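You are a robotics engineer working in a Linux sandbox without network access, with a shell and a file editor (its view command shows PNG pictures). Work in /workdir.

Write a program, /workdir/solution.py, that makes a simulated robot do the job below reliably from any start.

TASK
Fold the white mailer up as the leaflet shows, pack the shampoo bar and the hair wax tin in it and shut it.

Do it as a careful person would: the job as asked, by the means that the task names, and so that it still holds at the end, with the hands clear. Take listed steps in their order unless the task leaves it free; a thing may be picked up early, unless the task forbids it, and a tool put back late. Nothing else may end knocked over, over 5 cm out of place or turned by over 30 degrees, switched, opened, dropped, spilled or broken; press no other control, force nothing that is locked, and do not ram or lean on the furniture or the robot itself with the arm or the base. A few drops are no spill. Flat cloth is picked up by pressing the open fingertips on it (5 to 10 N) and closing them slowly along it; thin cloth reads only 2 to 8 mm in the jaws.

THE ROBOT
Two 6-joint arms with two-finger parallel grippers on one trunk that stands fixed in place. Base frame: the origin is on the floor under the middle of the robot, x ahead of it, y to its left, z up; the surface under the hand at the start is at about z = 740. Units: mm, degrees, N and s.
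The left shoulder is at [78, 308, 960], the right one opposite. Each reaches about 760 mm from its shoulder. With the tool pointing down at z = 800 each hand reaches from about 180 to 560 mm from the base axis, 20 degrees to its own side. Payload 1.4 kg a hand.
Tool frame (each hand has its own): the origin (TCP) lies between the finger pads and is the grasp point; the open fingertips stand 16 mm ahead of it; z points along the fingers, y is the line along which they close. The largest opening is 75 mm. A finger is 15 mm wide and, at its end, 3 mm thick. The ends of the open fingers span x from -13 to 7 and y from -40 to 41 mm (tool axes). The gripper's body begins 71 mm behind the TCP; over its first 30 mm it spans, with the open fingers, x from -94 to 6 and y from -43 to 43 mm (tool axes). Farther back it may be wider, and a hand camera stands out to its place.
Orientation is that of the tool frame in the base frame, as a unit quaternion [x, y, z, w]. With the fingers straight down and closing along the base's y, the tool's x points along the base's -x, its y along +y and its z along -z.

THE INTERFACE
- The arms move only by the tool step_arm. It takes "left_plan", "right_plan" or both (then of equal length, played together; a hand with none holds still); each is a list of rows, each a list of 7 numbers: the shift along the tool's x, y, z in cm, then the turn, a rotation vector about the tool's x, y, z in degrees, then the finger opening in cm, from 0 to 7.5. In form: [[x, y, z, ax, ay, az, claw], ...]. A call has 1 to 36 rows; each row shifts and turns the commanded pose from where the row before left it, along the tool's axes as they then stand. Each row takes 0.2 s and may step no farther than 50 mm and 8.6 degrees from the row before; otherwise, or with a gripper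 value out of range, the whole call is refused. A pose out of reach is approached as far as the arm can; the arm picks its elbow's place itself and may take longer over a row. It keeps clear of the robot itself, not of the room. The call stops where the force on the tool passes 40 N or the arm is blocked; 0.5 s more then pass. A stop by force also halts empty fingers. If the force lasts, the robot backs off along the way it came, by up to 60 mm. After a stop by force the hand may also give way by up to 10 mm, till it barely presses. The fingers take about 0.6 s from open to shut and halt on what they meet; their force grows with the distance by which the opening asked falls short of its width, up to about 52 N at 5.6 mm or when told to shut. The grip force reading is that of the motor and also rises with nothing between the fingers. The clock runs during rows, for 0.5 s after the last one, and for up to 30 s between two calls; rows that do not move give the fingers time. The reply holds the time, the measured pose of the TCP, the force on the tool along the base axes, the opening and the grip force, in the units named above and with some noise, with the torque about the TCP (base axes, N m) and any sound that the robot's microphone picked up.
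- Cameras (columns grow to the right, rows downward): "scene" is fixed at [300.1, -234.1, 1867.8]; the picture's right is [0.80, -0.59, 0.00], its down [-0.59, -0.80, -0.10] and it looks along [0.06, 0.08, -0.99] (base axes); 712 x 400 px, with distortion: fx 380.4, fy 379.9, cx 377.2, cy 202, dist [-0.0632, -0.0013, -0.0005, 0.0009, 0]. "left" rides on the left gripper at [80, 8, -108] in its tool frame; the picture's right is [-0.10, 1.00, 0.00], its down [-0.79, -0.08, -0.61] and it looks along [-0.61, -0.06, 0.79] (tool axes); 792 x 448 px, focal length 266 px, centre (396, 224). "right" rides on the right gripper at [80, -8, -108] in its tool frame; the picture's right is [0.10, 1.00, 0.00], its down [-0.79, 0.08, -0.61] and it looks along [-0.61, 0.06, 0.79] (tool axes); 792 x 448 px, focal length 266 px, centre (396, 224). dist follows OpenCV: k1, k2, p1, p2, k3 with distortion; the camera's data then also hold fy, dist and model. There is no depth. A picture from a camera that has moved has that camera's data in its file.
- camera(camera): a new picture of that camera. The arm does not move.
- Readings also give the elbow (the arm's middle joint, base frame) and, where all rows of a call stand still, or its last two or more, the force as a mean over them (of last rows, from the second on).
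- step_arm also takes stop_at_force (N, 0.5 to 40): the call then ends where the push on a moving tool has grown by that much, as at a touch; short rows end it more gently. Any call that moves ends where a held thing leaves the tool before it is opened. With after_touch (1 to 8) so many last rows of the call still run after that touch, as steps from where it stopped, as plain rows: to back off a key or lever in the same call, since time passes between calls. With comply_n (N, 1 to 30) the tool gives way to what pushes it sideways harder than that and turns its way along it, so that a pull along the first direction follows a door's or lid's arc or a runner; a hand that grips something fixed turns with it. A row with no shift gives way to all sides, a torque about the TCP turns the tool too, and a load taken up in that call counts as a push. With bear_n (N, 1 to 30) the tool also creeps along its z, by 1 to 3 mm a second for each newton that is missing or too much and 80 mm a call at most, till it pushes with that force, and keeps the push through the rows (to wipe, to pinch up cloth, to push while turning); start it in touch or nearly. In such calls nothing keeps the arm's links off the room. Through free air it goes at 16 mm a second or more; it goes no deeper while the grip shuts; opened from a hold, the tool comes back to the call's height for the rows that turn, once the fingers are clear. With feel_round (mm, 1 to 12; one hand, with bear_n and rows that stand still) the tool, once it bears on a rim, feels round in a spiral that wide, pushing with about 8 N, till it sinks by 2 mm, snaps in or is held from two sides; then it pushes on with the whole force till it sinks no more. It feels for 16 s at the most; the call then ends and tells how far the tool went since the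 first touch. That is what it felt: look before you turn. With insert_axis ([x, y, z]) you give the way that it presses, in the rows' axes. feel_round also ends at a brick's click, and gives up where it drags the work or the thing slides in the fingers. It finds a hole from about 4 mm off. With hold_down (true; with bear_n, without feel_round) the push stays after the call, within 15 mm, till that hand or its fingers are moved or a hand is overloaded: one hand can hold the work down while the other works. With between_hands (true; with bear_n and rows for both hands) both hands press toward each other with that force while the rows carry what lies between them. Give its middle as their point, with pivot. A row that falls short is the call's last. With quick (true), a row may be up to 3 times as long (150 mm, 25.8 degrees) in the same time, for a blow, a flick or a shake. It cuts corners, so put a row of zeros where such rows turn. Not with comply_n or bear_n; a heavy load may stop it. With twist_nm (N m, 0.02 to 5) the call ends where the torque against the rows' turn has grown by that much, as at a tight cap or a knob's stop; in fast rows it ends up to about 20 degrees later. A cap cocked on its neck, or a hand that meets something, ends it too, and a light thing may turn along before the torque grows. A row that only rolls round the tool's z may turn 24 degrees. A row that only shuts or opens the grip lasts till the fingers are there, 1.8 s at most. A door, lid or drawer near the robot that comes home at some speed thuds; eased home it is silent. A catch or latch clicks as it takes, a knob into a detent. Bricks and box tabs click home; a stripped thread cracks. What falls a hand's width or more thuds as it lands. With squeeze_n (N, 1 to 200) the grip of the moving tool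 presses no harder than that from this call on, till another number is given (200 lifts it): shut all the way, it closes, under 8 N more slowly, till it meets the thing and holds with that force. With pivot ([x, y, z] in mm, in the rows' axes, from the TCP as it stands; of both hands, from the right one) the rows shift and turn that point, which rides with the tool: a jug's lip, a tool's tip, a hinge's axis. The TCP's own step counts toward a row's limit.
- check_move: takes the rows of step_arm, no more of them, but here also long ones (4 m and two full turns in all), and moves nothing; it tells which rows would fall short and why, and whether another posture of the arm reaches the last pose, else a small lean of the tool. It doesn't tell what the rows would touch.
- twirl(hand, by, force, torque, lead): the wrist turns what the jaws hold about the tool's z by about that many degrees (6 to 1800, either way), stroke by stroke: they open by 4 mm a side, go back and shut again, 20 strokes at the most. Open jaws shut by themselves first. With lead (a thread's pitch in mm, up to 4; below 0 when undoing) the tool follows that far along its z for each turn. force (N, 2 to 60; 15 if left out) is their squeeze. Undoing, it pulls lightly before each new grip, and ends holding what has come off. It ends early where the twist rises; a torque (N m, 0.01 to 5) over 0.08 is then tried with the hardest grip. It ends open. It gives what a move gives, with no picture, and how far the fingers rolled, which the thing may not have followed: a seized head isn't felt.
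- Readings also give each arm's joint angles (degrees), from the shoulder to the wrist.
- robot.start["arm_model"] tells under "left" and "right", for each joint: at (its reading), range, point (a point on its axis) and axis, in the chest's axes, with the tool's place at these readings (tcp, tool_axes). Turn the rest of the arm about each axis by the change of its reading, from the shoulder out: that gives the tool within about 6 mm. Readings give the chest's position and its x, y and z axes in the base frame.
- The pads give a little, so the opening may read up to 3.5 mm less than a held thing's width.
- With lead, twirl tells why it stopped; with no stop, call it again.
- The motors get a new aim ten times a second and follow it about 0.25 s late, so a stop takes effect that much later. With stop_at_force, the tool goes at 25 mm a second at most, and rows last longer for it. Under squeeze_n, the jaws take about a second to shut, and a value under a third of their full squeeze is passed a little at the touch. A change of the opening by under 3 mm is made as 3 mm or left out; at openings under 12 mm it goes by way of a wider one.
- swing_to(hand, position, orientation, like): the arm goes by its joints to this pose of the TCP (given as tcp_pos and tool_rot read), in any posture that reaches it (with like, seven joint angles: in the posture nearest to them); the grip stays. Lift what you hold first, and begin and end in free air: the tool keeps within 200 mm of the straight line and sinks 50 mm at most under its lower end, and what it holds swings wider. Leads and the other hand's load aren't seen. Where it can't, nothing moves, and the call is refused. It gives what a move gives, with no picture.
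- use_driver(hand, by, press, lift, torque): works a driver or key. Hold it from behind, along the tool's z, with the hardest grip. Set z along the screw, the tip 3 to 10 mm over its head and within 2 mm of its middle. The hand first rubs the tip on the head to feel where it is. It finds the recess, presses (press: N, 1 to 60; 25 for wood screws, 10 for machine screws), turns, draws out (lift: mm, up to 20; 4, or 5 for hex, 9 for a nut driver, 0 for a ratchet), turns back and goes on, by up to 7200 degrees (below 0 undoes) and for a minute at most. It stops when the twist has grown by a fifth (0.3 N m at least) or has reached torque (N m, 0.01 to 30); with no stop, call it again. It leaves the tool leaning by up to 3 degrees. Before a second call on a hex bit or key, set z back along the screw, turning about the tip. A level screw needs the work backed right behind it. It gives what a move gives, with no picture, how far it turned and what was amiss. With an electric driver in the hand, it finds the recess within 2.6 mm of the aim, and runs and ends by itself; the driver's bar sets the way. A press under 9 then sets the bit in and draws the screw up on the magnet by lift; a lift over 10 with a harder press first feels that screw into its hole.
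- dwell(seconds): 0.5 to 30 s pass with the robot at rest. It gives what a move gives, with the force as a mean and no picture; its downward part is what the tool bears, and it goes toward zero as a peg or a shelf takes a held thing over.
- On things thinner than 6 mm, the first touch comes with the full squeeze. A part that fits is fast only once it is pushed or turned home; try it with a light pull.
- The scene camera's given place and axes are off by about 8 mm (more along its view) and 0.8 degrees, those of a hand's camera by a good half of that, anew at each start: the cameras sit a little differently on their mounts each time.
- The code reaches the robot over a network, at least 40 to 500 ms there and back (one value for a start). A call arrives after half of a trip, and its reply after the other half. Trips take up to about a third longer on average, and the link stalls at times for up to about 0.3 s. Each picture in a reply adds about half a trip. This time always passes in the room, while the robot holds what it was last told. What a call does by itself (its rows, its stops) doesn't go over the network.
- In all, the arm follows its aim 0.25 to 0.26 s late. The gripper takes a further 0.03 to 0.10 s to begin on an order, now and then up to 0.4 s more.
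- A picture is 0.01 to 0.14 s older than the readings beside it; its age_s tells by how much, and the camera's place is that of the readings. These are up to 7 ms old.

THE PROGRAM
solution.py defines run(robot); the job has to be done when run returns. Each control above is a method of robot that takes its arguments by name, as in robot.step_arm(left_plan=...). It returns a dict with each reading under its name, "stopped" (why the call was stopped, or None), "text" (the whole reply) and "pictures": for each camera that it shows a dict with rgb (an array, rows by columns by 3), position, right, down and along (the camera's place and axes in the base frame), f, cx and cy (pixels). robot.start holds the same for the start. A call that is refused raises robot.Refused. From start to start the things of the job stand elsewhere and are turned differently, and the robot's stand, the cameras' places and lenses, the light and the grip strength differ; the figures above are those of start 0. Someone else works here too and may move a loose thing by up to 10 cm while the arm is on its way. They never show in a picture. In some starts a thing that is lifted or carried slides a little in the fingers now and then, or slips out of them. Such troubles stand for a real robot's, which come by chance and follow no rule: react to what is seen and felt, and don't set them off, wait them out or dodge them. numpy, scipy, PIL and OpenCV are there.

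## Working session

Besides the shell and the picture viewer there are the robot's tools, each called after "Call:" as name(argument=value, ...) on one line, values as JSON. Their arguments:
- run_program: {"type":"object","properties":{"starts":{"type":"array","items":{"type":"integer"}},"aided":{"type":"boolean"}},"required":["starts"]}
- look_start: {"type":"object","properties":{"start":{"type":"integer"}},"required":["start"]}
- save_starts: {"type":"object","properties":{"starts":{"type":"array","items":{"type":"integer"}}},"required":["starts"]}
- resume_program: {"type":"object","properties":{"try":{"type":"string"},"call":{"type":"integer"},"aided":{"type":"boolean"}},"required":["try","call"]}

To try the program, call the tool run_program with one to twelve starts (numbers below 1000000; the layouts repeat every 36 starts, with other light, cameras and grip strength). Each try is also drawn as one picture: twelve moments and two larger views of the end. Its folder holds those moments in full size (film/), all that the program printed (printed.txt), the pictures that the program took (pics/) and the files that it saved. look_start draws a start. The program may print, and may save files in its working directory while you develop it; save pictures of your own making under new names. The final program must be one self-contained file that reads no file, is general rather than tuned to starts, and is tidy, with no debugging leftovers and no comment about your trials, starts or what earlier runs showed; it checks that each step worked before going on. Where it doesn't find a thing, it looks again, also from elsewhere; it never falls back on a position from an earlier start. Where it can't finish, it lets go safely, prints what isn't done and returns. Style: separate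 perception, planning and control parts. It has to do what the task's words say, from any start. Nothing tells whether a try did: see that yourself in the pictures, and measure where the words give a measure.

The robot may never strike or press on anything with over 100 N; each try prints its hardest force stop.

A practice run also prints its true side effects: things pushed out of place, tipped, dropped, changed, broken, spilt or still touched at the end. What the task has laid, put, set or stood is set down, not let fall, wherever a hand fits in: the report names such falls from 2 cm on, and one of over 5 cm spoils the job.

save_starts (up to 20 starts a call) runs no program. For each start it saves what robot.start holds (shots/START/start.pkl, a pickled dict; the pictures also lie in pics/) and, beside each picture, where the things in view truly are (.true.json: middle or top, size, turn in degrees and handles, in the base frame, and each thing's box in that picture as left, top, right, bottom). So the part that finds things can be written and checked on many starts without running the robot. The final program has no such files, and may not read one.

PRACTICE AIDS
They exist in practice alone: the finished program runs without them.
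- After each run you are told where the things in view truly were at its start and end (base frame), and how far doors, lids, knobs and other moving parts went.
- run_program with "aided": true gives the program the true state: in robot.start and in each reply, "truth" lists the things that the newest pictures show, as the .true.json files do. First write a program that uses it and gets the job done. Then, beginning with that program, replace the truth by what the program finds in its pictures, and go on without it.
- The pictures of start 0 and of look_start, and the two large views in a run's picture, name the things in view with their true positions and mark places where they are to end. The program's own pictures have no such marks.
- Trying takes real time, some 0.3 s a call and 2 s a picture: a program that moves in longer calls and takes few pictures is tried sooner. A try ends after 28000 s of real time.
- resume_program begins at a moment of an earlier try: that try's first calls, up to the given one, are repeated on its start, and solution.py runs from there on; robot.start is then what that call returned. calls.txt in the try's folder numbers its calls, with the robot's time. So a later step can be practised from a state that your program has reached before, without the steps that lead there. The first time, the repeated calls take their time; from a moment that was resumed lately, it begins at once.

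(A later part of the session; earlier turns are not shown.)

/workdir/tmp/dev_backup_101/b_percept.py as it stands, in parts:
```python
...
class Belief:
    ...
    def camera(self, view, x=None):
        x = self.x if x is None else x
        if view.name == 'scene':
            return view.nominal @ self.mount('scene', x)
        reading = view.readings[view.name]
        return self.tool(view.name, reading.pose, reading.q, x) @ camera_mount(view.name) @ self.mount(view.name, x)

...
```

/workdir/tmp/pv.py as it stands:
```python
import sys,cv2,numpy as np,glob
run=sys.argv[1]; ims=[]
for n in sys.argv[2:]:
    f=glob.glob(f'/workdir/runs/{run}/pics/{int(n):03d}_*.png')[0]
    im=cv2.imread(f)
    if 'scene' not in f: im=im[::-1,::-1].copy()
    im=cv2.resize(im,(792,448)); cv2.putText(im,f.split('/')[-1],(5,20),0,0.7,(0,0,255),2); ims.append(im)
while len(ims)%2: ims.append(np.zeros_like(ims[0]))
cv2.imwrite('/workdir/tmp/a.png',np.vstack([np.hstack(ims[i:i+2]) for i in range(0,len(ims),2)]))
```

```bash
cd /workdir && cat dev/y_dev.py dev/z_dev.py; cat mk.sh final.sh; cat tmp/plan.json
```

```text
# ================================================================ DEV HARNESS
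import pickle, os, time, glob, json, sys, traceback
LOGF = open('log.txt', 'w') if '/runs/' in os.getcwd() else None
def log(*a):
    print(*a, file=LOGF, flush=True)
np.set_printoptions(suppress=True, precision=1, linewidth=200)
class Spy:
    def __init__(s, robot, n=0):
        s._r = robot; s.n = n; s.start = robot.start; s.Refused = robot.Refused; s.truth = robot.start.get('truth', []); s.t = 0; s.last = robot.start
        s.txt = open('texts.txt', 'w'); s.told = {}; s.known = {}
    def __getattr__(s, name):
        f = getattr(s._r, name)
        def g(**kw):
            r = f(**kw); s.n += 1
            print(s.n, name, {k: (len(v) if k.endswith('plan') else v) for k, v in kw.items()}, '\n', r['text'], file=s.txt, flush=True)
            if r.get('truth'): s.truth = r['truth']
            if 't' in r: s.t = r['t']; s.last = r
            s.reply = r
            for l in r['text'].split('\n'):
                if 'heard' in l: log('   **', s.n, l)
            return r
        return g
SHORT = {'front wall':'front','back wall':'back','lid':'lid','tuck flap':'tuck'}
for w, c in (('right','R'),('left','L')):
    SHORT.update({w+' outer wall':'outer'+c, w+' wall top':'top'+c, w+' inner wall':'inner'+c, w+' back ear':'backear'+c, w+' front ear':'frontear'+c, w+' lid wing':'wing'+c})
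def truth_of(spy):
    ang = {}; box = None
    for t in spy.truth:
        n = t['name'].replace('white mailer', '').strip()
        if n == '': box = (*t['centre'], t['yaw'], t['tilt'])
        elif n in SHORT: ang[SHORT[n]] = t['now']
    return box, ang
def items_of(spy):
    return {t['name'].split()[-1]: (*t['centre'], t['yaw'], t['tilt']) for t in spy.truth if t['name'] in ('shampoo bar', 'hair wax tin')}
def nm(n): return n.replace('frontear', 'fe').replace('backear', 'be')
def ints(v): return '[' + ' '.join('%.0f' % a for a in v) + ']'
def changes(spy):
    """truth that has changed since it was last told"""
    box, ang = truth_of(spy); out = []
    for k, v in [('box', box), *items_of(spy).items()]:
        if v and (k not in spy.told or np.abs(np.subtract(v, spy.told[k])).max() >= 2):
            spy.told[k] = v; out.append(k + ints(v))
    for k, v in ang.items():
        if abs(v - spy.told.get(k, 0)) >= 2.5:
            spy.told[k] = v; out.append('%s=%.0f' % (nm(k), v))
    return ' '.join(out)
def errors(rig):
    box, ang = truth_of(rig.robot); B = rig.belief; b = B.x[B.BOX]; A = B.angles()
    s = 'B[%.0f %.0f %.0f]' % (*b[:2], wrap(np.degrees(b[5])))
    if box: s += ' err[%.1f %.1f %.1f]' % (b[0] - box[0], b[1] - box[1], wrap(np.degrees(b[5]) - box[3]))
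    return s + ' ' + ' '.join('%s=%.0f/%.0f' % (nm(k), A[k], ang[k]) for k in ang if abs(A[k] - ang[k]) > 3.5)
def caller(skip=('move', 'place', 'play', 'travel', 'logged_play', 'logged_glance', 'logged_sight', 'park', 'carry', 'approach')):
    f = sys._getframe(1); names = []
    while f and len(names) < 1:
        if f.f_code.co_name not in skip: names.append('%s:%d' % (f.f_code.co_name, f.f_lineno))
        f = f.f_back
    return names[0]
def Mf(rig): return rig.belief.frame()
from scipy.spatial import ConvexHull, cKDTree
def hull_points(H, step=2.5):
    c = ConvexHull(H); P = []
    for t in H[c.simplices]:
        n = int(max(np.linalg.norm(t - np.roll(t, 1, 0), axis=1)) / step) + 1
        i, j = np.mgrid[:n + 1, :n + 1]; k = i + j <= n
        P.append(t[0] + np.outer(i[k] / n, t[1] - t[0]) + np.outer(j[k] / n, t[2] - t[0]))
    P = np.vstack(P); return P[np.unique(np.round(P / (step * 0.7)), axis=0, return_index=True)[1]], c.equations
_HC = {}
def hand_model(h, w):
    k = (h, round(w))
    if k not in _HC:
        parts = [hull_points(H) for H in hand_hulls(h, w)]
        P = np.vstack([p for p, _ in parts]); _HC[k] = (P, np.concatenate([[i] * len(p) for i, (p, _) in enumerate(parts)]), cKDTree(P), [e for _, e in parts])
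    return _HC[k]
PARTS = ['f%d' % i for i in range(5)] * 2 + ['body', 'wrist', 'stalk', 'cam']
def hand_dist(h, T, w, X):
    P, part, tree, EQ = hand_model(h, w)
    Y = apply(inv(T), X); d, j = tree.query(Y)
    near = np.nonzero(d < 25)[0]
    if len(near):
        ins = np.min([(Y[near] @ E[:, :3].T + E[:, 3]).max(1) for E in EQ], 0)
        d[near] = np.where(ins < 0, ins, d[near])
    i = d.argmin()
    return d[i], PARTS[part[j[i]]], i
def hands_gap(TL, wl, TR, wr):
    P, part = hand_model('right', wr)[:2]
    d, a, i = hand_dist('left', TL, wl, apply(TR, P[::5]))
    return '%.0f %s-%s' % (d, a, PARTS[part[::5][i]])
_G = {n: (lambda g: g[inside(PANELS[n][3], g)])(np.mgrid[-214:215:2.5, -113:267:2.5].reshape(2, -1).T) for n in NAMES}
_G = {n: np.vstack([np.c_[g, np.zeros(len(g))], EDGE_AT[EDGE_PANEL == i]]) for i, (n, g) in enumerate(_G.items())}
def box_gaps(h, T, w, angles, limit=12):
    """T in the mailer frame with z=0 on the table"""
    out = []; PP = panel_poses(angles)
    for n in NAMES:
        d, a, i = hand_dist(h, T, w, apply(PP[n], _G[n]) + [0, 0, 1.5])
        if d - 1.5 < limit: out.append('%s:%s %.0f' % (n, a, d - 1.5))
    P, part = hand_model(h, w)[:2]; z = apply(T, P)[:, 2]; k = part >= 10
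    if z[k].min() < 25: out.append('table:%s %.0f' % (PARTS[part[k][z[k].argmin()]], z[k].min()))
    return ' | '.join(out)

_play, _look, _glance, _sight, _attempt = Rig.play, Rig.look, Bench.glance, Job.sight, Job.attempt
def logged_play(rig, paths, *a, **k):
    try:
        return _play(rig, paths, *a, **k)
    except Trouble as t:
        log('   !! STOP', t); raise
    finally:
        M = inv(Mf(rig)); spy = rig.robot; s = ''
        for h in paths:
            r = rig.readings[h]; tip = apply(M @ rig.tool(h), TIP); m = rig.chains[h].margin(r.q)
            s += ' %s%s d%s F%s w%.0f%s' % (h[0], ints(tip), ints(tip - apply(M @ paths[h][-1].pose, TIP)), ints(M[:3, :3] @ r.force), r.opening, ' MARGIN%.0f' % m if m < 4 else '')
        if caller().startswith('follow'):
            spy.known.update(truth_of(spy)[1]); A = {'back': 91, 'front': 90, **spy.known}; e = on_panel('tuck', [0, 265.7, 0], A); f = on_panel('front', [0, -112, 0], A)
            s += ' L%.0f T%.0f b%.0f end[%.1f %.1f]' % (A.get('lid', 0), A.get('tuck', 0), A['back'], e[1] - f[1] - 3, e[2] - f[2])
        log('%d t%.0f %s%s | %s' % (spy.n, spy.t, caller(), s, changes(spy)))
def logged_look(rig, cam):
    B = rig.belief.copy(); v = _look(rig, cam); spy = rig.robot
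    d = {k: a for k, a in v.__dict__.items() if k not in ('shade', 'cool', 'green')}; d['tint'] = rig.tints[cam]; d['rgb'] = np.clip(d['rgb'], 0, 255).astype('uint8')
    pickle.dump((d, B, truth_of(spy), items_of(spy)), open('v_%03d.pkl' % spy.n, 'wb'))
    return v
def logged_glance(self, *cams, **k):
    spy = self.rig.robot; n = spy.n + 1; fit = None; t = time.process_time()
    try:
        fit = _glance(self, *cams, **k); return fit
    finally:
        log('  G %d-%d %s %s %s %.1fs %s | %s' % (n, spy.n, caller(), ''.join(c[0] for c in cams), '%.2f/%d' % (fit.found.mean() if len(fit.found) else 0, len(fit.found)) if fit else 'FAILED', time.process_time() - t, errors(self.rig), changes(spy)))
        pickle.dump((self.belief, k), open('g_%03d.pkl' % spy.n, 'wb'))
def logged_sight(self, thing, *cams, **k):
    place = _sight(self, thing, *cams, **k); spy = self.rig.robot; t = items_of(spy).get(thing.name.split()[-1])
    log('  S %d %s %s %s %s true %s' % (spy.n, caller(), thing.name.split()[-1], ''.join(c[0] for c in cams), None if place is None else ints(place), t and ints(t)))
    return place
def logged_attempt(self, what, step, *more):
    rig = self.rig; spy = rig.robot; rig.robot = None; lv = rig.last_views; rig.last_views = {c: deque(maxlen=3) for c in CAMERAS}
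    pickle.dump((self, what), open('ck_%d.pkl' % spy.n, 'wb')); rig.robot = spy; rig.last_views = lv
    log('==== %d t%.0f %s' % (spy.n, spy.t, what))
    if what == PLAN.get('stop'): raise SystemExit
    if LIMIT[0] < time.time(): log('time limit'); raise SystemExit
    return _attempt(self, what, step, *more)
_withdraw = Job.break_off
def logged_withdraw(self):
    log('#### TROUBLE', self.rig.robot.n, repr(sys.exc_info()[1])); TROUBLES.append(1)
    if len(TROUBLES) > PLAN.get('troubles', 99): raise SystemExit
    return _withdraw(self)
TROUBLES = []; LIMIT = [time.time() + 1e6]
_tips = Belief.see_fingertips
def logged_tips(self, views):
    h = views[-1].name; a = self.x[self.PART[h]][-6:].copy(); _tips(self, views); b = self.x[self.PART[h]][-6:]
    log('  TIPS', h, len(views), [round(v.readings[h].opening, 1) for v in views], np.degrees(a[:3]), a[3:], '->', np.degrees(b[:3]), b[3:])
def hook():
    Belief.see_fingertips = logged_tips
    Rig.play, Rig.look, Bench.glance, Job.sight, Job.attempt, Job.break_off = logged_play, logged_look, logged_glance, logged_sight, logged_attempt, logged_withdraw
PLAN = {}
def run(robot):
    hook(); PLAN.update(json.load(open('/workdir/tmp/plan.json'))); LIMIT[0] = time.time() + 60 * PLAN.get('minutes', 1e4)
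    start = os.getcwd().split('start')[-1].split('_')[0]; res = PLAN.get('resume', {}).get(start)
    if int(start) in PLAN.get('botch', []):
        _follow = Bench.follow; count = [0]
        def botched(self, hand, *aims, **k):
            count[0] += 1
            if count[0] in (2, 3, 4): aims = [Aim(a.pose @ hom(t=[0, np.sign((a.pose[:3, 1] @ -Y)) * 11, 0]), a.opening + 22, a.load * 0.6) for a in aims]
            return _follow(self, hand, *aims, **k)
        Bench.follow = botched
    for name, when in PLAN.get('fail', {}).get(start, []):
        def inject(name=name, when=when):
            original = getattr(Job, name); count = [0]
            def failing(self, *a, **k):
                count[0] += 1
                if count[0] == when: raise Trouble('injected before ' + name)
                return original(self, *a, **k)
            setattr(Job, name, failing)
        inject()
    if res:
        job, first = pickle.load(open(glob.glob('/workdir/runs/%s*/ck_%d.pkl' % tuple(res))[0], 'rb'))
        job.rig.robot = Spy(robot, res[1]); job.rig.last_views = {c: deque(maxlen=3) for c in CAMERAS}
        job.things = {h: BAR if t == BAR.name else TIN for h, t in job.things.items()}
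    else:
        job = Job(Rig(Spy(robot))); first = None
    steps = job.steps()
    if first: steps = steps[[s[0] for s in steps].index(first):]
    try:
        for step in steps:
            if step[0] in PLAN.get('skip', []): continue
            for what, dx, dy, dyaw, dfront in PLAN.get('shove', {}).get(start, []):
                if what != step[0]: continue
                log('@@@@ SHOVE', dx, dy, dyaw, dfront)
                if dx or dy or dyaw:
                    old = job.frame(); job.slide_mailer(level_pose(old[0, 3] + dx, old[1, 3] + dy, yaw_of(old) + dyaw)); job.belief.move_box(old, 0.1, 0.1)
                    first_time = [1]
                    def troubled(f=step[1], first_time=first_time):
                        if first_time and first_time.pop(): raise Trouble('injected')
                        return f()
                    step = (step[0], troubled, *step[2:])
                if dfront: job.belief.expect(1, front=job.angle('front') + dfront)
            if not job.attempt(*step):
                log('GAVE UP', step[0]); return
        log('DONE', job.rig.robot.t, errors(job.rig)); job.rig.robot.told = {}; log(changes(job.rig.robot))
    except SystemExit:
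        log('EXIT')
    except Exception:
        log('CRASH', traceback.format_exc())
Thing.__reduce__ = lambda self: (str, (self.name,))
#!/bin/sh
cd /workdir; cat dev/head.py dev/a_geom.py dev/b_percept.py dev/b_survey.py dev/c_plan.py dev/d_control.py dev/e_job.py dev/dbg.py dev/y_dev.py dev/z_dev.py "$@" dev/tail.py > solution.py; python3 -m py_compile solution.py
#!/bin/sh
cd /workdir; cat dev/a_geom.py dev/b_percept.py dev/b_survey.py dev/c_plan.py dev/d_control.py dev/e_job.py > solution.py; python3 -m py_compile solution.py; wc -l solution.py
{"troubles": 6, "stop": "pack the thing on the left",
 "shove": {"203": [["fold the left wall", 0, 30, 20, 0]],
           "204": [["fold the left wall", 0, 0, 0, -15], ["fold the right wall", 10, -35, -18, 0]],
           "205": [["turn the mailer", 0, 0, 0, -38]],
           "206": [["fold the left wall", 0, 0, 0, -35]]}}
```

```bash
cd /workdir && sed -n 300,382p runs/101_start218/calls.txt | awk '{printf "%s %s %s; ", $1,$2,substr($4,1,3)}'; echo; ls runs/101_start218/pics | grep png | awk -F_ '$1>=320 && $1<=425' | tr '\n' ' '; cat runs/101_start218/printed.txt
```

```text
300 604.4 ste; 301 608.0 ste; 302 609.5 ste; 303 611.0 ste; 304 612.6 ste; 305 614.8 ste; 306 616.9 ste; 307 619.5 ste; 308 621.0 ste; 309 625.1 ste; 310 626.5 ste; 311 628.2 ste; 312 630.4 ste; 313 632.9 ste; 314 635.4 ste; 315 637.0 ste; 316 637.4 cam; 317 638.0 cam; 318 638.5 cam; 319 639.3 cam; 320 639.9 cam; 321 640.5 cam; 322 646.4 ste; 323 646.8 cam; 324 648.3 ste; 325 650.0 ste; 326 651.9 ste; 327 656.2 ste; 328 656.6 cam; 329 657.2 cam; 330 661.5 ste; 331 664.7 ste; 332 666.5 ste; 333 668.6 ste; 334 669.1 cam; 335 669.6 cam; 336 673.2 ste; 337 673.6 cam; 338 675.2 ste; 339 679.3 ste; 340 680.5 ste; 341 682.3 ste; 342 685.2 ste; 343 689.3 ste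; 344 689.6 cam; 345 695.6 ste; 346 699.5 ste; 347 704.9 ste; 348 708.9 ste; 349 710.6 ste; 350 714.1 ste; 351 717.2 ste; 352 718.9 ste; 353 721.8 ste; 354 724.9 ste; 355 729.2 ste; 356 734.4 ste; 357 736.5 ste; 358 741.2 ste; 359 746.6 ste; 360 749.0 ste; 361 751.6 ste; 362 752.0 cam; 363 753.5 ste; 364 754.7 ste; 365 759.4 ste; 366 764.3 ste; 367 766.2 ste; 368 771.0 ste; 369 773.1 ste; 370 776.4 ste; 371 776.9 cam; 372 777.4 cam; 373 778.0 cam; 374 782.9 ste; 375 783.2 cam; 376 784.8 ste; 377 786.5 ste; 378 787.9 ste; 379 789.8 ste; 380 793.9 ste; 381 798.9 ste; 382 799.3 cam; 
320_scene.png 322_left.png 330_left.png 351_scene.png 352_left.png 353_right.png 354_scene.png 355_left.png 356_right.png 358_right.png 363_left.png 364_scene.png 369_left.png 370_scene.png 372_left.png 379_left.png 399_left.png 408_scene.png 409_left.png 410_right.png 412_right.png 419_left.png 425_left.png Trouble when trying to raise the front wall: the front wall does not stand.
Trouble when trying to fold the left wall: the wall is not between the fingers.
The mailer is folded, packed and shut.
```

```bash
cd /workdir && cat > solution.py <<'EOF'
import numpy as np
from scipy.spatial.transform import Rotation as Rot
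def run(robot):
    last = [robot.start]
    def truth(tag):
        r = robot.camera(camera='left')
        t = {x['name'].replace('white mailer', '').strip(): x for x in r.get('truth', [])}
        s = last[0]
        print(tag, np.round(s['left_tcp_pos'], 1), np.round(s['left_force'], 0), {k: v.get('now') for k, v in t.items() if 'left' in k and 'wall' in k}, t.get('', {}).get('centre'))
    def go(d, n=2):
        R = Rot.from_quat(last[0]['left_tool_rot']).as_matrix()
        v = R.T @ np.array(d, float) / 10 / n
        last[0] = robot.step_arm(left_plan=[[*map(float, v), 0, 0, 0, 0]] * n)
        for l in last[0]['text'].split('\n'):
            if 'heard' in l: print('   ', l)
        if last[0]['stopped']: print('stopped', last[0]['stopped'])
    print(robot.start['text'][:1500])
    truth('start')
    go([0, 0, 0.01]); truth('0')
EOF
python3 tmp/pv.py 101_start212 405 406 407 413 414 415 416 417; ls runs/101_start212/pics | grep png | awk -F_ '$1>=380 && $1<=460' | tr '\n' ' '; ls runs/101_start212/pics | grep png | tail -3; wc -l runs/101_start212/calls.txt
```

```text
387_scene.png 388_left.png 389_right.png 391_left.png 393_left.png 395_left.png 397_left.png 405_scene.png 406_right.png 407_left.png 413_scene.png 414_left.png 415_right.png 416_scene.png 418_right.png 419_scene.png 420_left.png 422_right.png 423_scene.png 424_left.png 426_right.png 428_right.png 436_scene.png 437_left.png 438_right.png 444_scene.png 445_left.png 446_right.png 447_scene.png 448_left.png 449_right.png 451_left.png 456_right.png 457_scene.png 459_right.png 721_scene.png
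722_left.png
723_right.png
694 runs/101_start212/calls.txtTraceback (most recent call last):
  File "/workdir/tmp/pv.py", line 4, in <module>
    f=glob.glob(f'/workdir/runs/{run}/pics/{int(n):03d}_*.png')[0]
      ~~~~~~~~~~~~~~~~~~~~~~~~~~~~~~~~~~~~~~~~~~~~~~~~~~~~~~~~~^^^
IndexError: list index out of range
```

Call:
resume_program(try="101_start218", call=365, aided=true)

```text
start 218: the program ran to its end; ended at 762 s after 3 calls; force stops 0; side effects: order box front is still touched; order box left roll is still touched; picture: runs/102_start218/film.png
truly, at the start (base frame, mm): white mailer middle [476.0, 48.0, 741.0], turned -56.0 degrees; shampoo bar middle [521.0, 404.0, 750.0], turned 46.0 degrees; white mailer inside top [480.0, 51.0, 743.0], turned -56.0 degrees; hair wax tin middle [539.0, -269.0, 749.0], turned -123.0 degrees; white mailer left inner wall middle [374.0, 198.0, 741.0], turned to -0.0 degrees (shut 90.0, open 0.0); white mailer left wall top middle [393.0, 171.0, 741.0], turned to -0.0 degrees (shut 90.0, open 0.0)
truly, at the end (base frame, mm): white mailer middle [412.0, -16.0, 741.0], turned -90.0 degrees; shampoo bar middle [479.0, 452.0, 750.0], turned 0.0 degrees; white mailer inside top [416.0, -16.0, 743.0], turned -90.0 degrees; hair wax tin middle [471.0, -463.0, 749.0], turned -122.0 degrees; white mailer left wall top middle [412.0, 63.0, 803.0], turned to 79.2 degrees (shut 90.0, open 0.0); white mailer left inner wall middle [412.0, 60.0, 774.0], turned to 100.1 degrees (shut 90.0, open 0.0); white mailer left outer wall middle [412.0, 67.0, 772.0], turned to 90.4 degrees (shut 90.0, open 0.0); white mailer front wall middle [360.0, -16.0, 772.0], turned to 89.5 degrees (shut 90.0,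 open 0.0); white mailer right front ear middle [360.0, -119.0, 771.0], turned to -1.1 degrees (shut 90.0, open 0.0); white mailer left back ear middle [441.0, 64.0, 771.0], turned to 90.1 degrees (shut 90.0, open 0.0); white mailer left front ear middle [382.0, 64.0, 771.0], turned to 90.1 degrees (shut 90.0, open 0.0); white mailer left lid wing middle [460.0, 78.0, 852.0], turned to 0.7 degrees (shut 90.0, open 0.0); white mailer right outer wall middle [413.0, -130.0, 742.0], turned to 0.9 degrees (shut 90.0, open 0.0); white mailer lid middle [460.0, -16.0, 852.0], turned to 6.8 degrees (shut 90.0, open 0.0); white mailer back wall middle [464.0, -16.0, 772.0], turned to 88.5 degrees (shut 90.0, open 0.0); white mailer right wall top middle [413.0, -164.0, 743.0], turned to 1.2 degrees (shut 90.0, open 0.0)
truly, parts that move: white mailer left inner wall turns from 90 (shut) to 0 (open) degrees: -0 at the start, -0 to 116.6 on the way, 100.1 at the end; white mailer left wall top turns from 90 (shut) to 0 (open) degrees: -0 at the start, -0.1 to 88 on the way, 79.2 at the end; white mailer left outer wall turns from 90 (shut) to 0 (open) degrees: -0 at the start, -0 to 90.6 on the way, 90.4 at the end; white mailer left back ear turns from 90 (shut) to 0 (open) degrees: 0 at the start, -19.6 to 166.9 on the way, 90.1 at the end; white mailer left front ear turns from 90 (shut) to 0 (open) degrees: -0 at the start, -13.1 to 164.6 on the way, 90.1 at the end; white mailer left lid wing turns from 90 (shut) to 0 (open) degrees: 0 at the start, 0 to 0.7 on the way, 0.7 at the end; white mailer right front ear turns from 90 (shut) to 0 (open) degrees: -0 at the start, -13.1 to -0 on the way, -1.1 at the end; white mailer back wall turns from 90 (shut) to 0 (open) degrees: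 -0 at the start, -0 to 143.4 on the way, 88.5 at the end
t: 759.4
left_tcp_pos: [401.7, 72.2, 817.6]
left_tool_rot: [-0.113, 0.926, -0.276, 0.232]
left_force: [2.8, -0.2, 24.9]
left_wrist_torque: [-0.06, 0.04, -0.01]
left_gripper_width: 0.0
left_grasp_force: 10.0
left_joint angles: [24.6, 21.5, 0.0, 132.0, -14.3, 77.7, 43.1]
left_elbow: [166.1, 251.0, 1206.0]
right_tcp_pos: [360.3, -71.9, 780.3]
right_tool_rot: [0.693, -0.686, -0.171, -0.14]
right_force: [-1.1, -0.8, 20.4]
right_wrist_torque: [0.25, -0.12, 0.09]
right_gripper_width: 2.4
right_grasp_force: 28.7
right_joint angles: [32.6, 31.4, 0.0, 112.8, 23.7, 67.4, -55.6]
right_elbow: [193.0, -215.0, 1185.0]
left joints allow a turn about the tool's z of: [170.0, -80.0]
chest position: [-0.5, -0.1, 960.1]
chest axes: [[1.0, 0.0, 0.0006], [0.0, 1.0, 0.0], [-0.0006, 0.0, 1.0]]
start [401.7  72.2 817.6] [ 3. -0. 25.] {'left wall top': 79.2, 'left inner wall': 100.1, 'left outer wall': 90.4} [412.0, -16.0, 741.0]
0 [401.7  72.3 817.6] [ 3.  1. 25.] {'left wall top': 79.2, 'left inner wall': 100.1, 'left outer wall': 90.4} [412.0, -16.0, 741.0]
```

View /workdir/tmp/a.png

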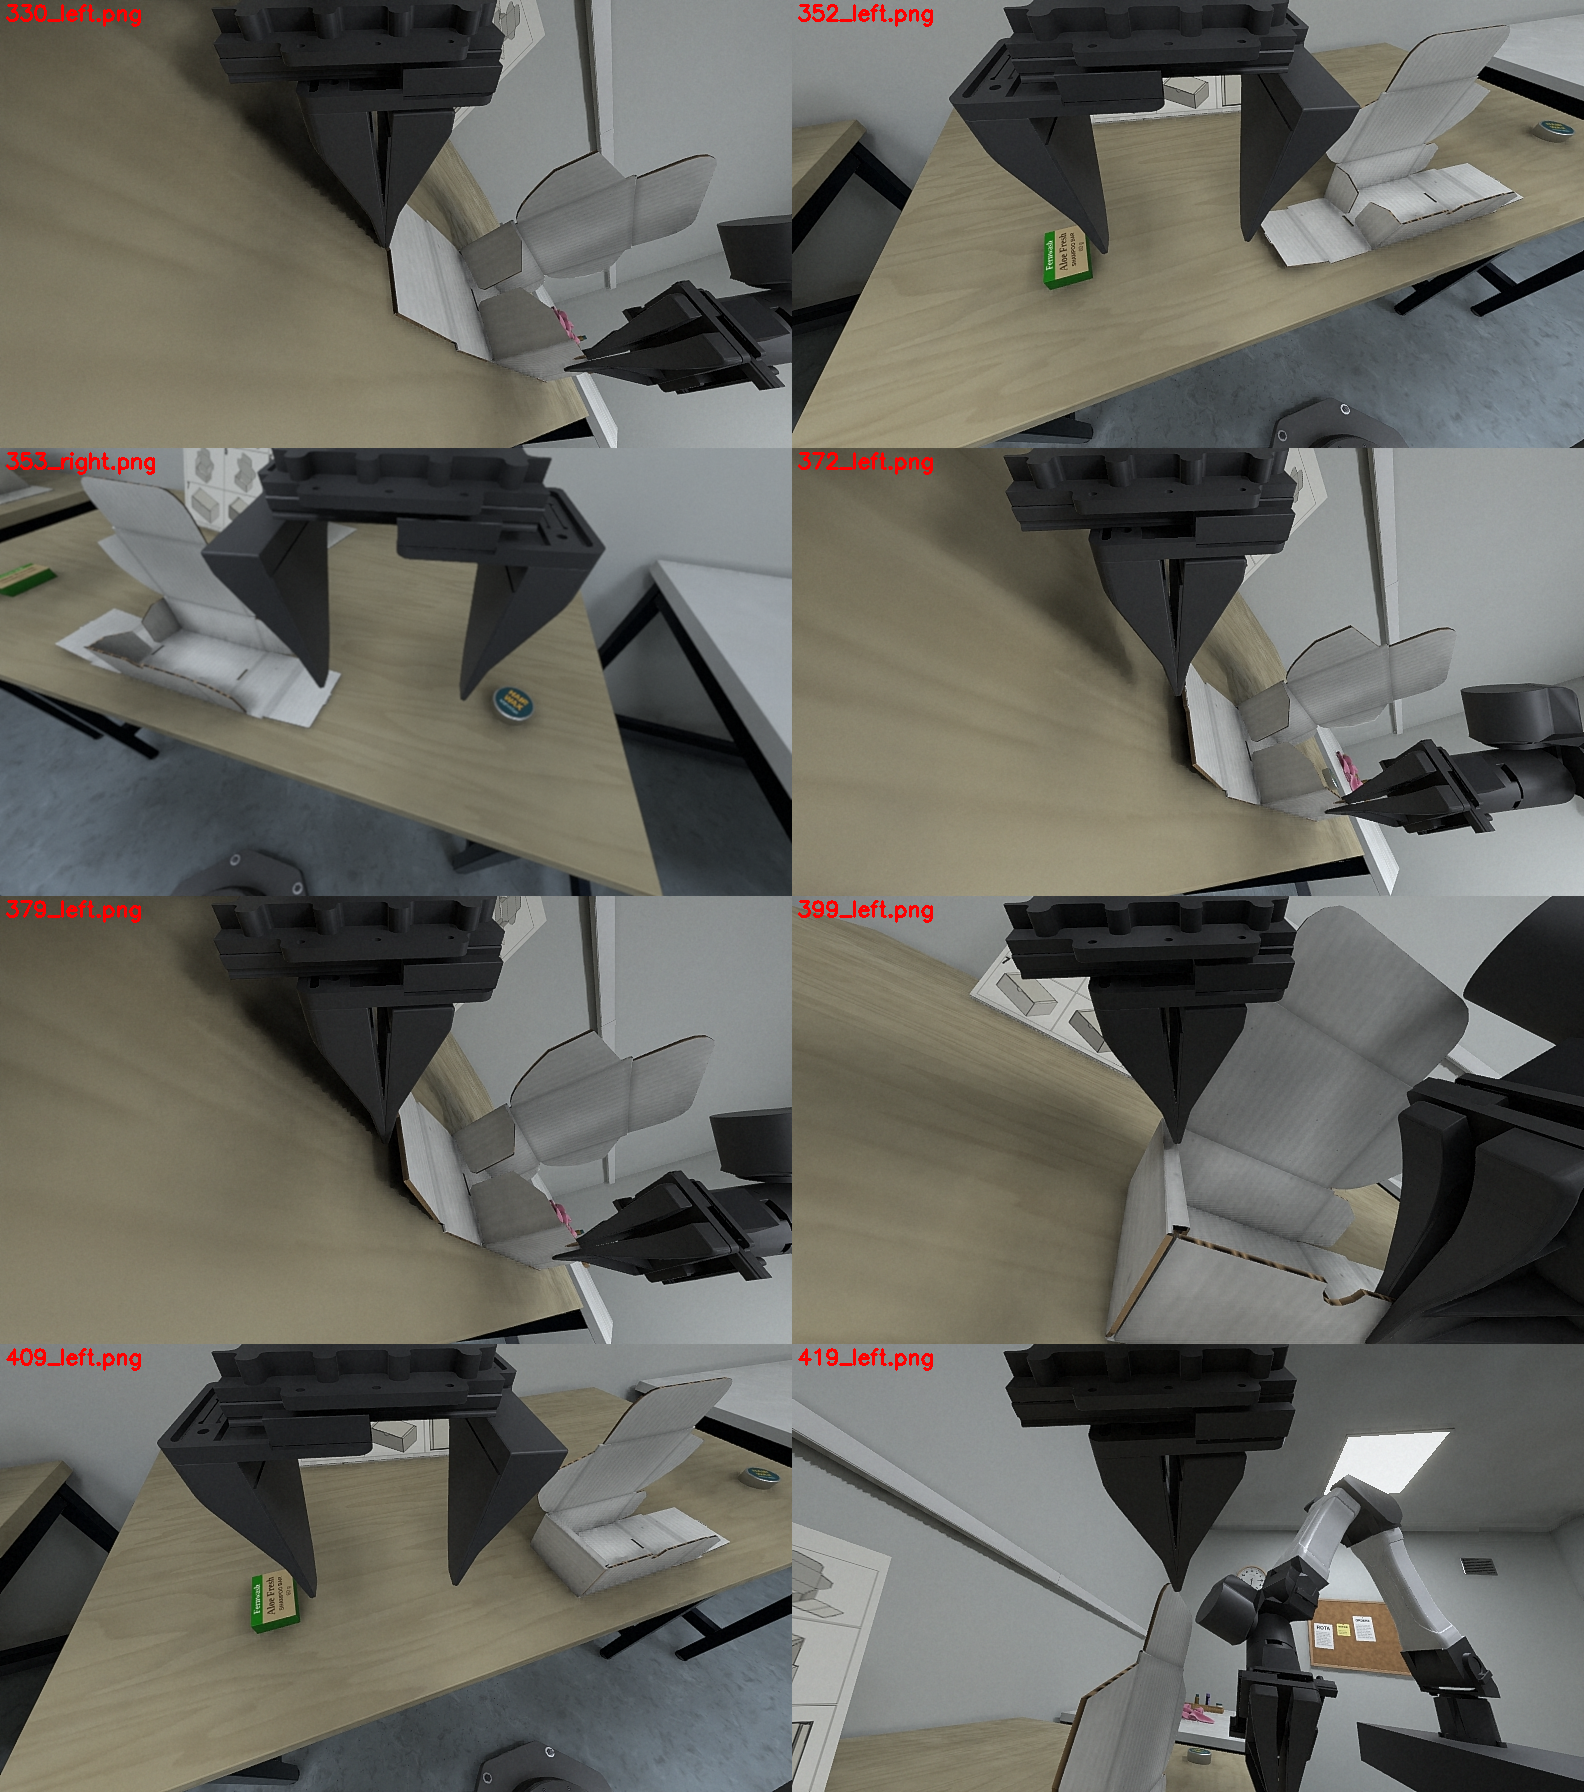

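```bash
cd /workdir && ls runs/102_start218/pics; python3 - <<'EOF'
import cv2,glob
f=sorted(glob.glob('/workdir/runs/102_start218/pics/*left.png'))[-1]
a=cv2.imread(f)[170:350,290:490]; b=cv2.imread('/workdir/runs/101_start218/pics/399_left.png')[170:350,290:490]
import numpy as np
cv2.imwrite('/workdir/tmp/b.png',cv2.resize(np.hstack([b,a]),None,fx=3,fy=3,interpolation=cv2.INTER_CUBIC))
EOF
python3 tmp/pv.py 101_start212 397 405 406 407 414 415
```

```text
415_left.json
415_left.png
418_left.json
418_left.png
```

View /workdir/tmp/b.png

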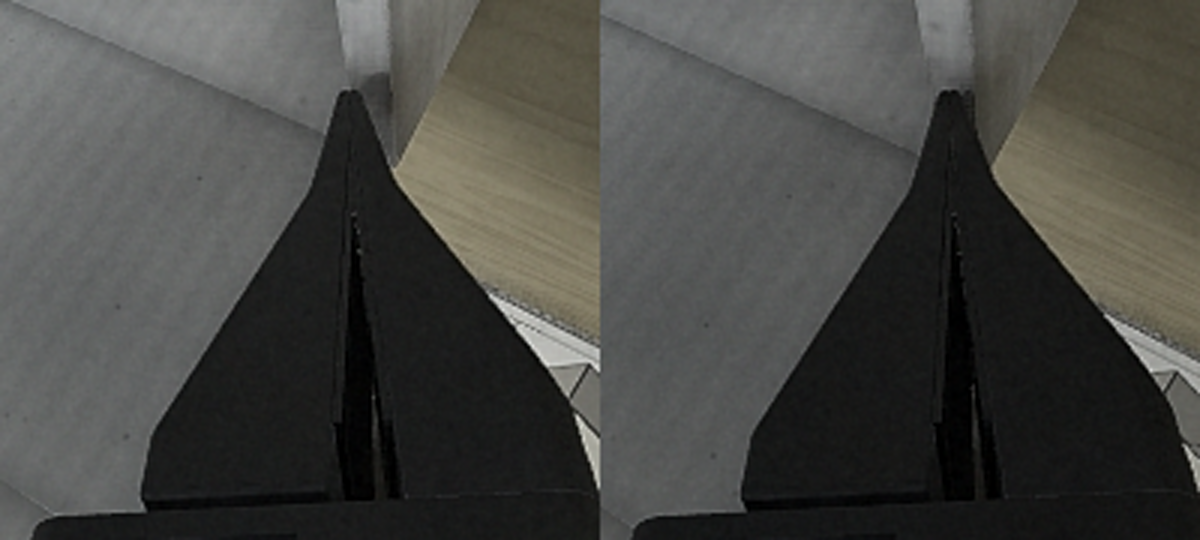

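View /workdir/tmp/a.png

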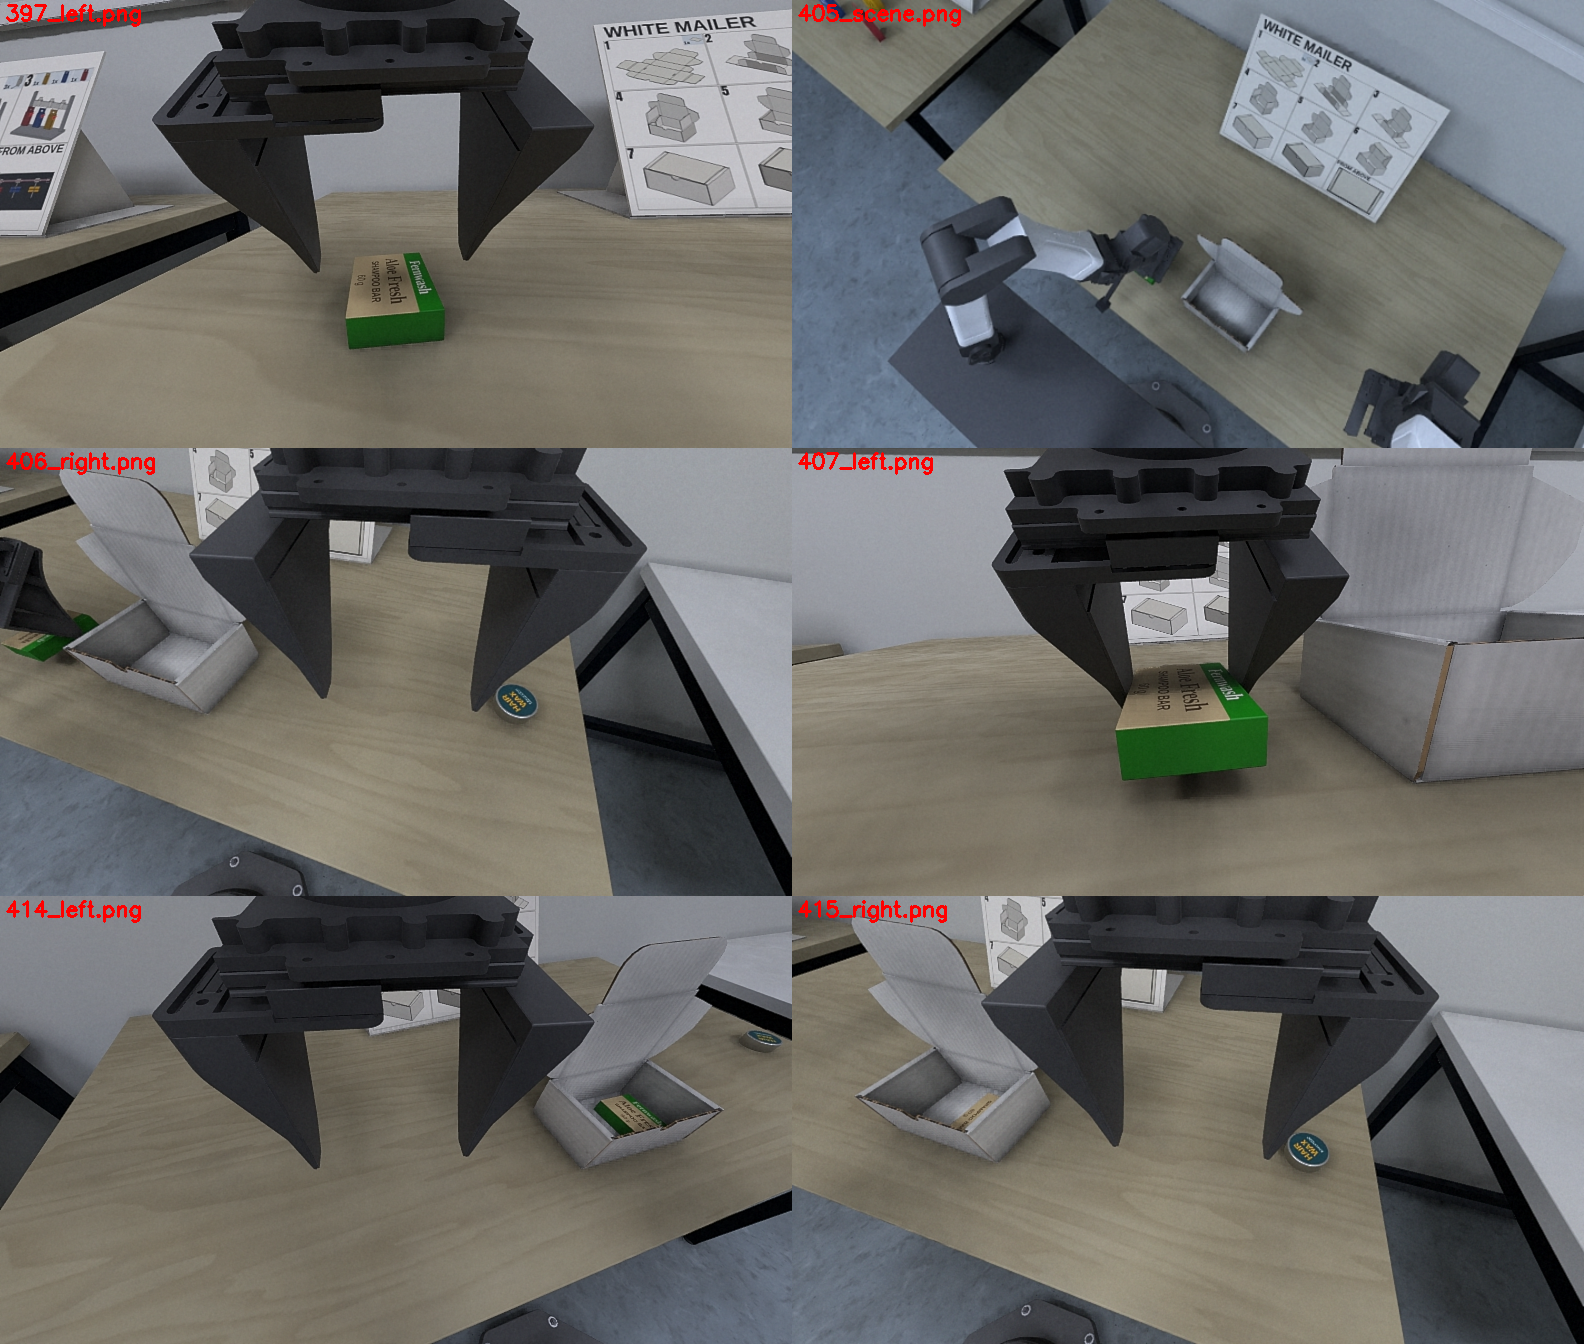

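```bash
cd /workdir && python3 - <<'EOF'
s=open('solution.py').read()
i=s.index("    print(robot.start['text']")
s=s[:i]+'''    truth('start')
    for k in range(4):
        go([0, -1.5, 0]); truth('in %d' % k)
    for k in range(4):
        go([0, 0, -2]); truth('down %d' % k)
'''
open('solution.py','w').write(s)
EOF
grep -h "press_wall\|\*\* " runs/09[3-7]_start*/log.txt | head -0; ls runs | tail -30 | tr '\n' ' '
```

```text
098_start198 098_start199 098_start200 098_start201 098_start202 098_start203 098_start204 098_start205 098_start206 098_start207 098_start208 098_start209 099_start203 100_start203 100_start204 100_start205 100_start206 101_start210 101_start211 101_start212 101_start213 101_start214 101_start215 101_start216 101_start217 101_start218 101_start219 101_start220 101_start221 102_start218 
```

Call:
resume_program(try="101_start218", call=365, aided=true)

```text
start 218: the program ran to its end; ended at 775 s after 17 calls; force stops 0; side effects: order box front is still touched; order box left roll is still touched; picture: runs/103_start218/film.png
truly, at the start (base frame, mm): white mailer middle [476.0, 48.0, 741.0], turned -56.0 degrees; shampoo bar middle [521.0, 404.0, 750.0], turned 46.0 degrees; white mailer inside top [480.0, 51.0, 743.0], turned -56.0 degrees; hair wax tin middle [539.0, -269.0, 749.0], turned -123.0 degrees; white mailer left inner wall middle [374.0, 198.0, 741.0], turned to -0.0 degrees (shut 90.0, open 0.0); white mailer left wall top middle [393.0, 171.0, 741.0], turned to -0.0 degrees (shut 90.0, open 0.0)
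truly, at the end (base frame, mm): white mailer middle [412.0, -16.0, 741.0], turned -90.0 degrees; shampoo bar middle [479.0, 452.0, 750.0], turned 0.0 degrees; white mailer inside top [416.0, -16.0, 743.0], turned -90.0 degrees; hair wax tin middle [471.0, -463.0, 749.0], turned -122.0 degrees; white mailer left wall top middle [412.0, 63.0, 802.0], turned to 94.0 degrees (shut 90.0, open 0.0); white mailer left outer wall middle [412.0, 67.0, 772.0], turned to 90.5 degrees (shut 90.0, open 0.0); white mailer left inner wall middle [412.0, 60.0, 772.0], turned to 85.3 degrees (shut 90.0, open 0.0); white mailer front wall middle [360.0, -16.0, 772.0], turned to 89.5 degrees (shut 90.0, open 0.0); white mailer left back ear middle [441.0, 63.0, 771.0], turned to 91.2 degrees (shut 90.0, open 0.0); white mailer right front ear middle [360.0, -119.0, 771.0], turned to -1.1 degrees (shut 90.0, open 0.0); white mailer left front ear middle [383.0, 63.0, 771.0], turned to 91.2 degrees (shut 90.0, open 0.0); white mailer left lid wing middle [460.0, 78.0, 852.0], turned to 0.7 degrees (shut 90.0, open 0.0); white mailer right outer wall middle [413.0, -130.0, 742.0], turned to 0.9 degrees (shut 90.0, open 0.0); white mailer lid middle [460.0, -16.0, 852.0], turned to 6.8 degrees (shut 90.0, open 0.0); white mailer back wall middle [464.0, -16.0, 772.0], turned to 88.5 degrees (shut 90.0, open 0.0); white mailer right wall top middle [413.0, -164.0, 743.0], turned to 1.2 degrees (shut 90.0, open 0.0)
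truly, parts that move: white mailer left inner wall turns from 90 (shut) to 0 (open) degrees: -0 at the start, -0 to 100.1 on the way, 85.3 at the end; white mailer left wall top turns from 90 (shut) to 0 (open) degrees: -0 at the start, -0 to 94 on the way, 94 at the end; white mailer left outer wall turns from 90 (shut) to 0 (open) degrees: 90.4 at the start, 90.4 to 90.5 on the way, 90.5 at the end; white mailer front wall turns from 90 (shut) to 0 (open) degrees: 89.5 at the start, 89.5 to 89.5 on the way, 89.5 at the end; white mailer right front ear turns from 90 (shut) to 0 (open) degrees: -1.1 at the start, -1.1 to -1.1 on the way, -1.1 at the end; white mailer left back ear turns from 90 (shut) to 0 (open) degrees: 90.1 at the start, 90.1 to 91.2 on the way, 91.2 at the end; white mailer left front ear turns from 90 (shut) to 0 (open) degrees: 90.1 at the start, 90.1 to 91.2 on the way, 91.2 at the end; white mailer left lid wing turns from 90 (shut) to 0 (open) degrees: 0.7 at the start, 0.7 to 0.7 on the way, 0.7 at the end
start [401.7  72.2 817.6] [ 3. -0. 25.] {'left wall top': 79.2, 'left inner wall': 100.1, 'left outer wall': 90.4} [412.0, -16.0, 741.0]
in 0 [401.5  71.9 817.4] [ 0.  4. 25.] {'left wall top': 79.3, 'left inner wall': 100.0, 'left outer wall': 90.4} [412.0, -16.0, 741.0]
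in 1 [401.4  71.7 817.2] [-4.  4. 26.] {'left wall top': 80.7, 'left inner wall': 98.6, 'left outer wall': 90.4} [412.0, -16.0, 741.0]
in 2 [401.5  71.2 817.3] [-1.  4. 27.] {'left wall top': 81.5, 'left inner wall': 97.8, 'left outer wall': 90.4} [412.0, -16.0, 741.0]
in 3 [401.4  70.8 817.2] [-2.  4. 27.] {'left wall top': 84.5, 'left outer wall': 90.4, 'left inner wall': 94.8} [412.0, -16.0, 741.0]
down 0 [401.4  70.7 816.9] [-1.  4. 30.] {'left wall top': 85.5, 'left outer wall': 90.5, 'left inner wall': 93.8} [412.0, -16.0, 741.0]
down 1 [401.6  71.  816.5] [-1.  4. 30.] {'left wall top': 86.7, 'left outer wall': 90.5, 'left inner wall': 92.6} [412.0, -16.0, 741.0]
down 2 [401.6  70.9 816.1] [-3.  5. 32.] {'left wall top': 90.8, 'left outer wall': 90.5, 'left inner wall': 88.6} [412.0, -16.0, 741.0]
down 3 [401.5  71.  815.9] [-2.  4. 33.] {'left wall top': 94.0, 'left outer wall': 90.5, 'left inner wall': 85.3} [412.0, -16.0, 741.0]
```

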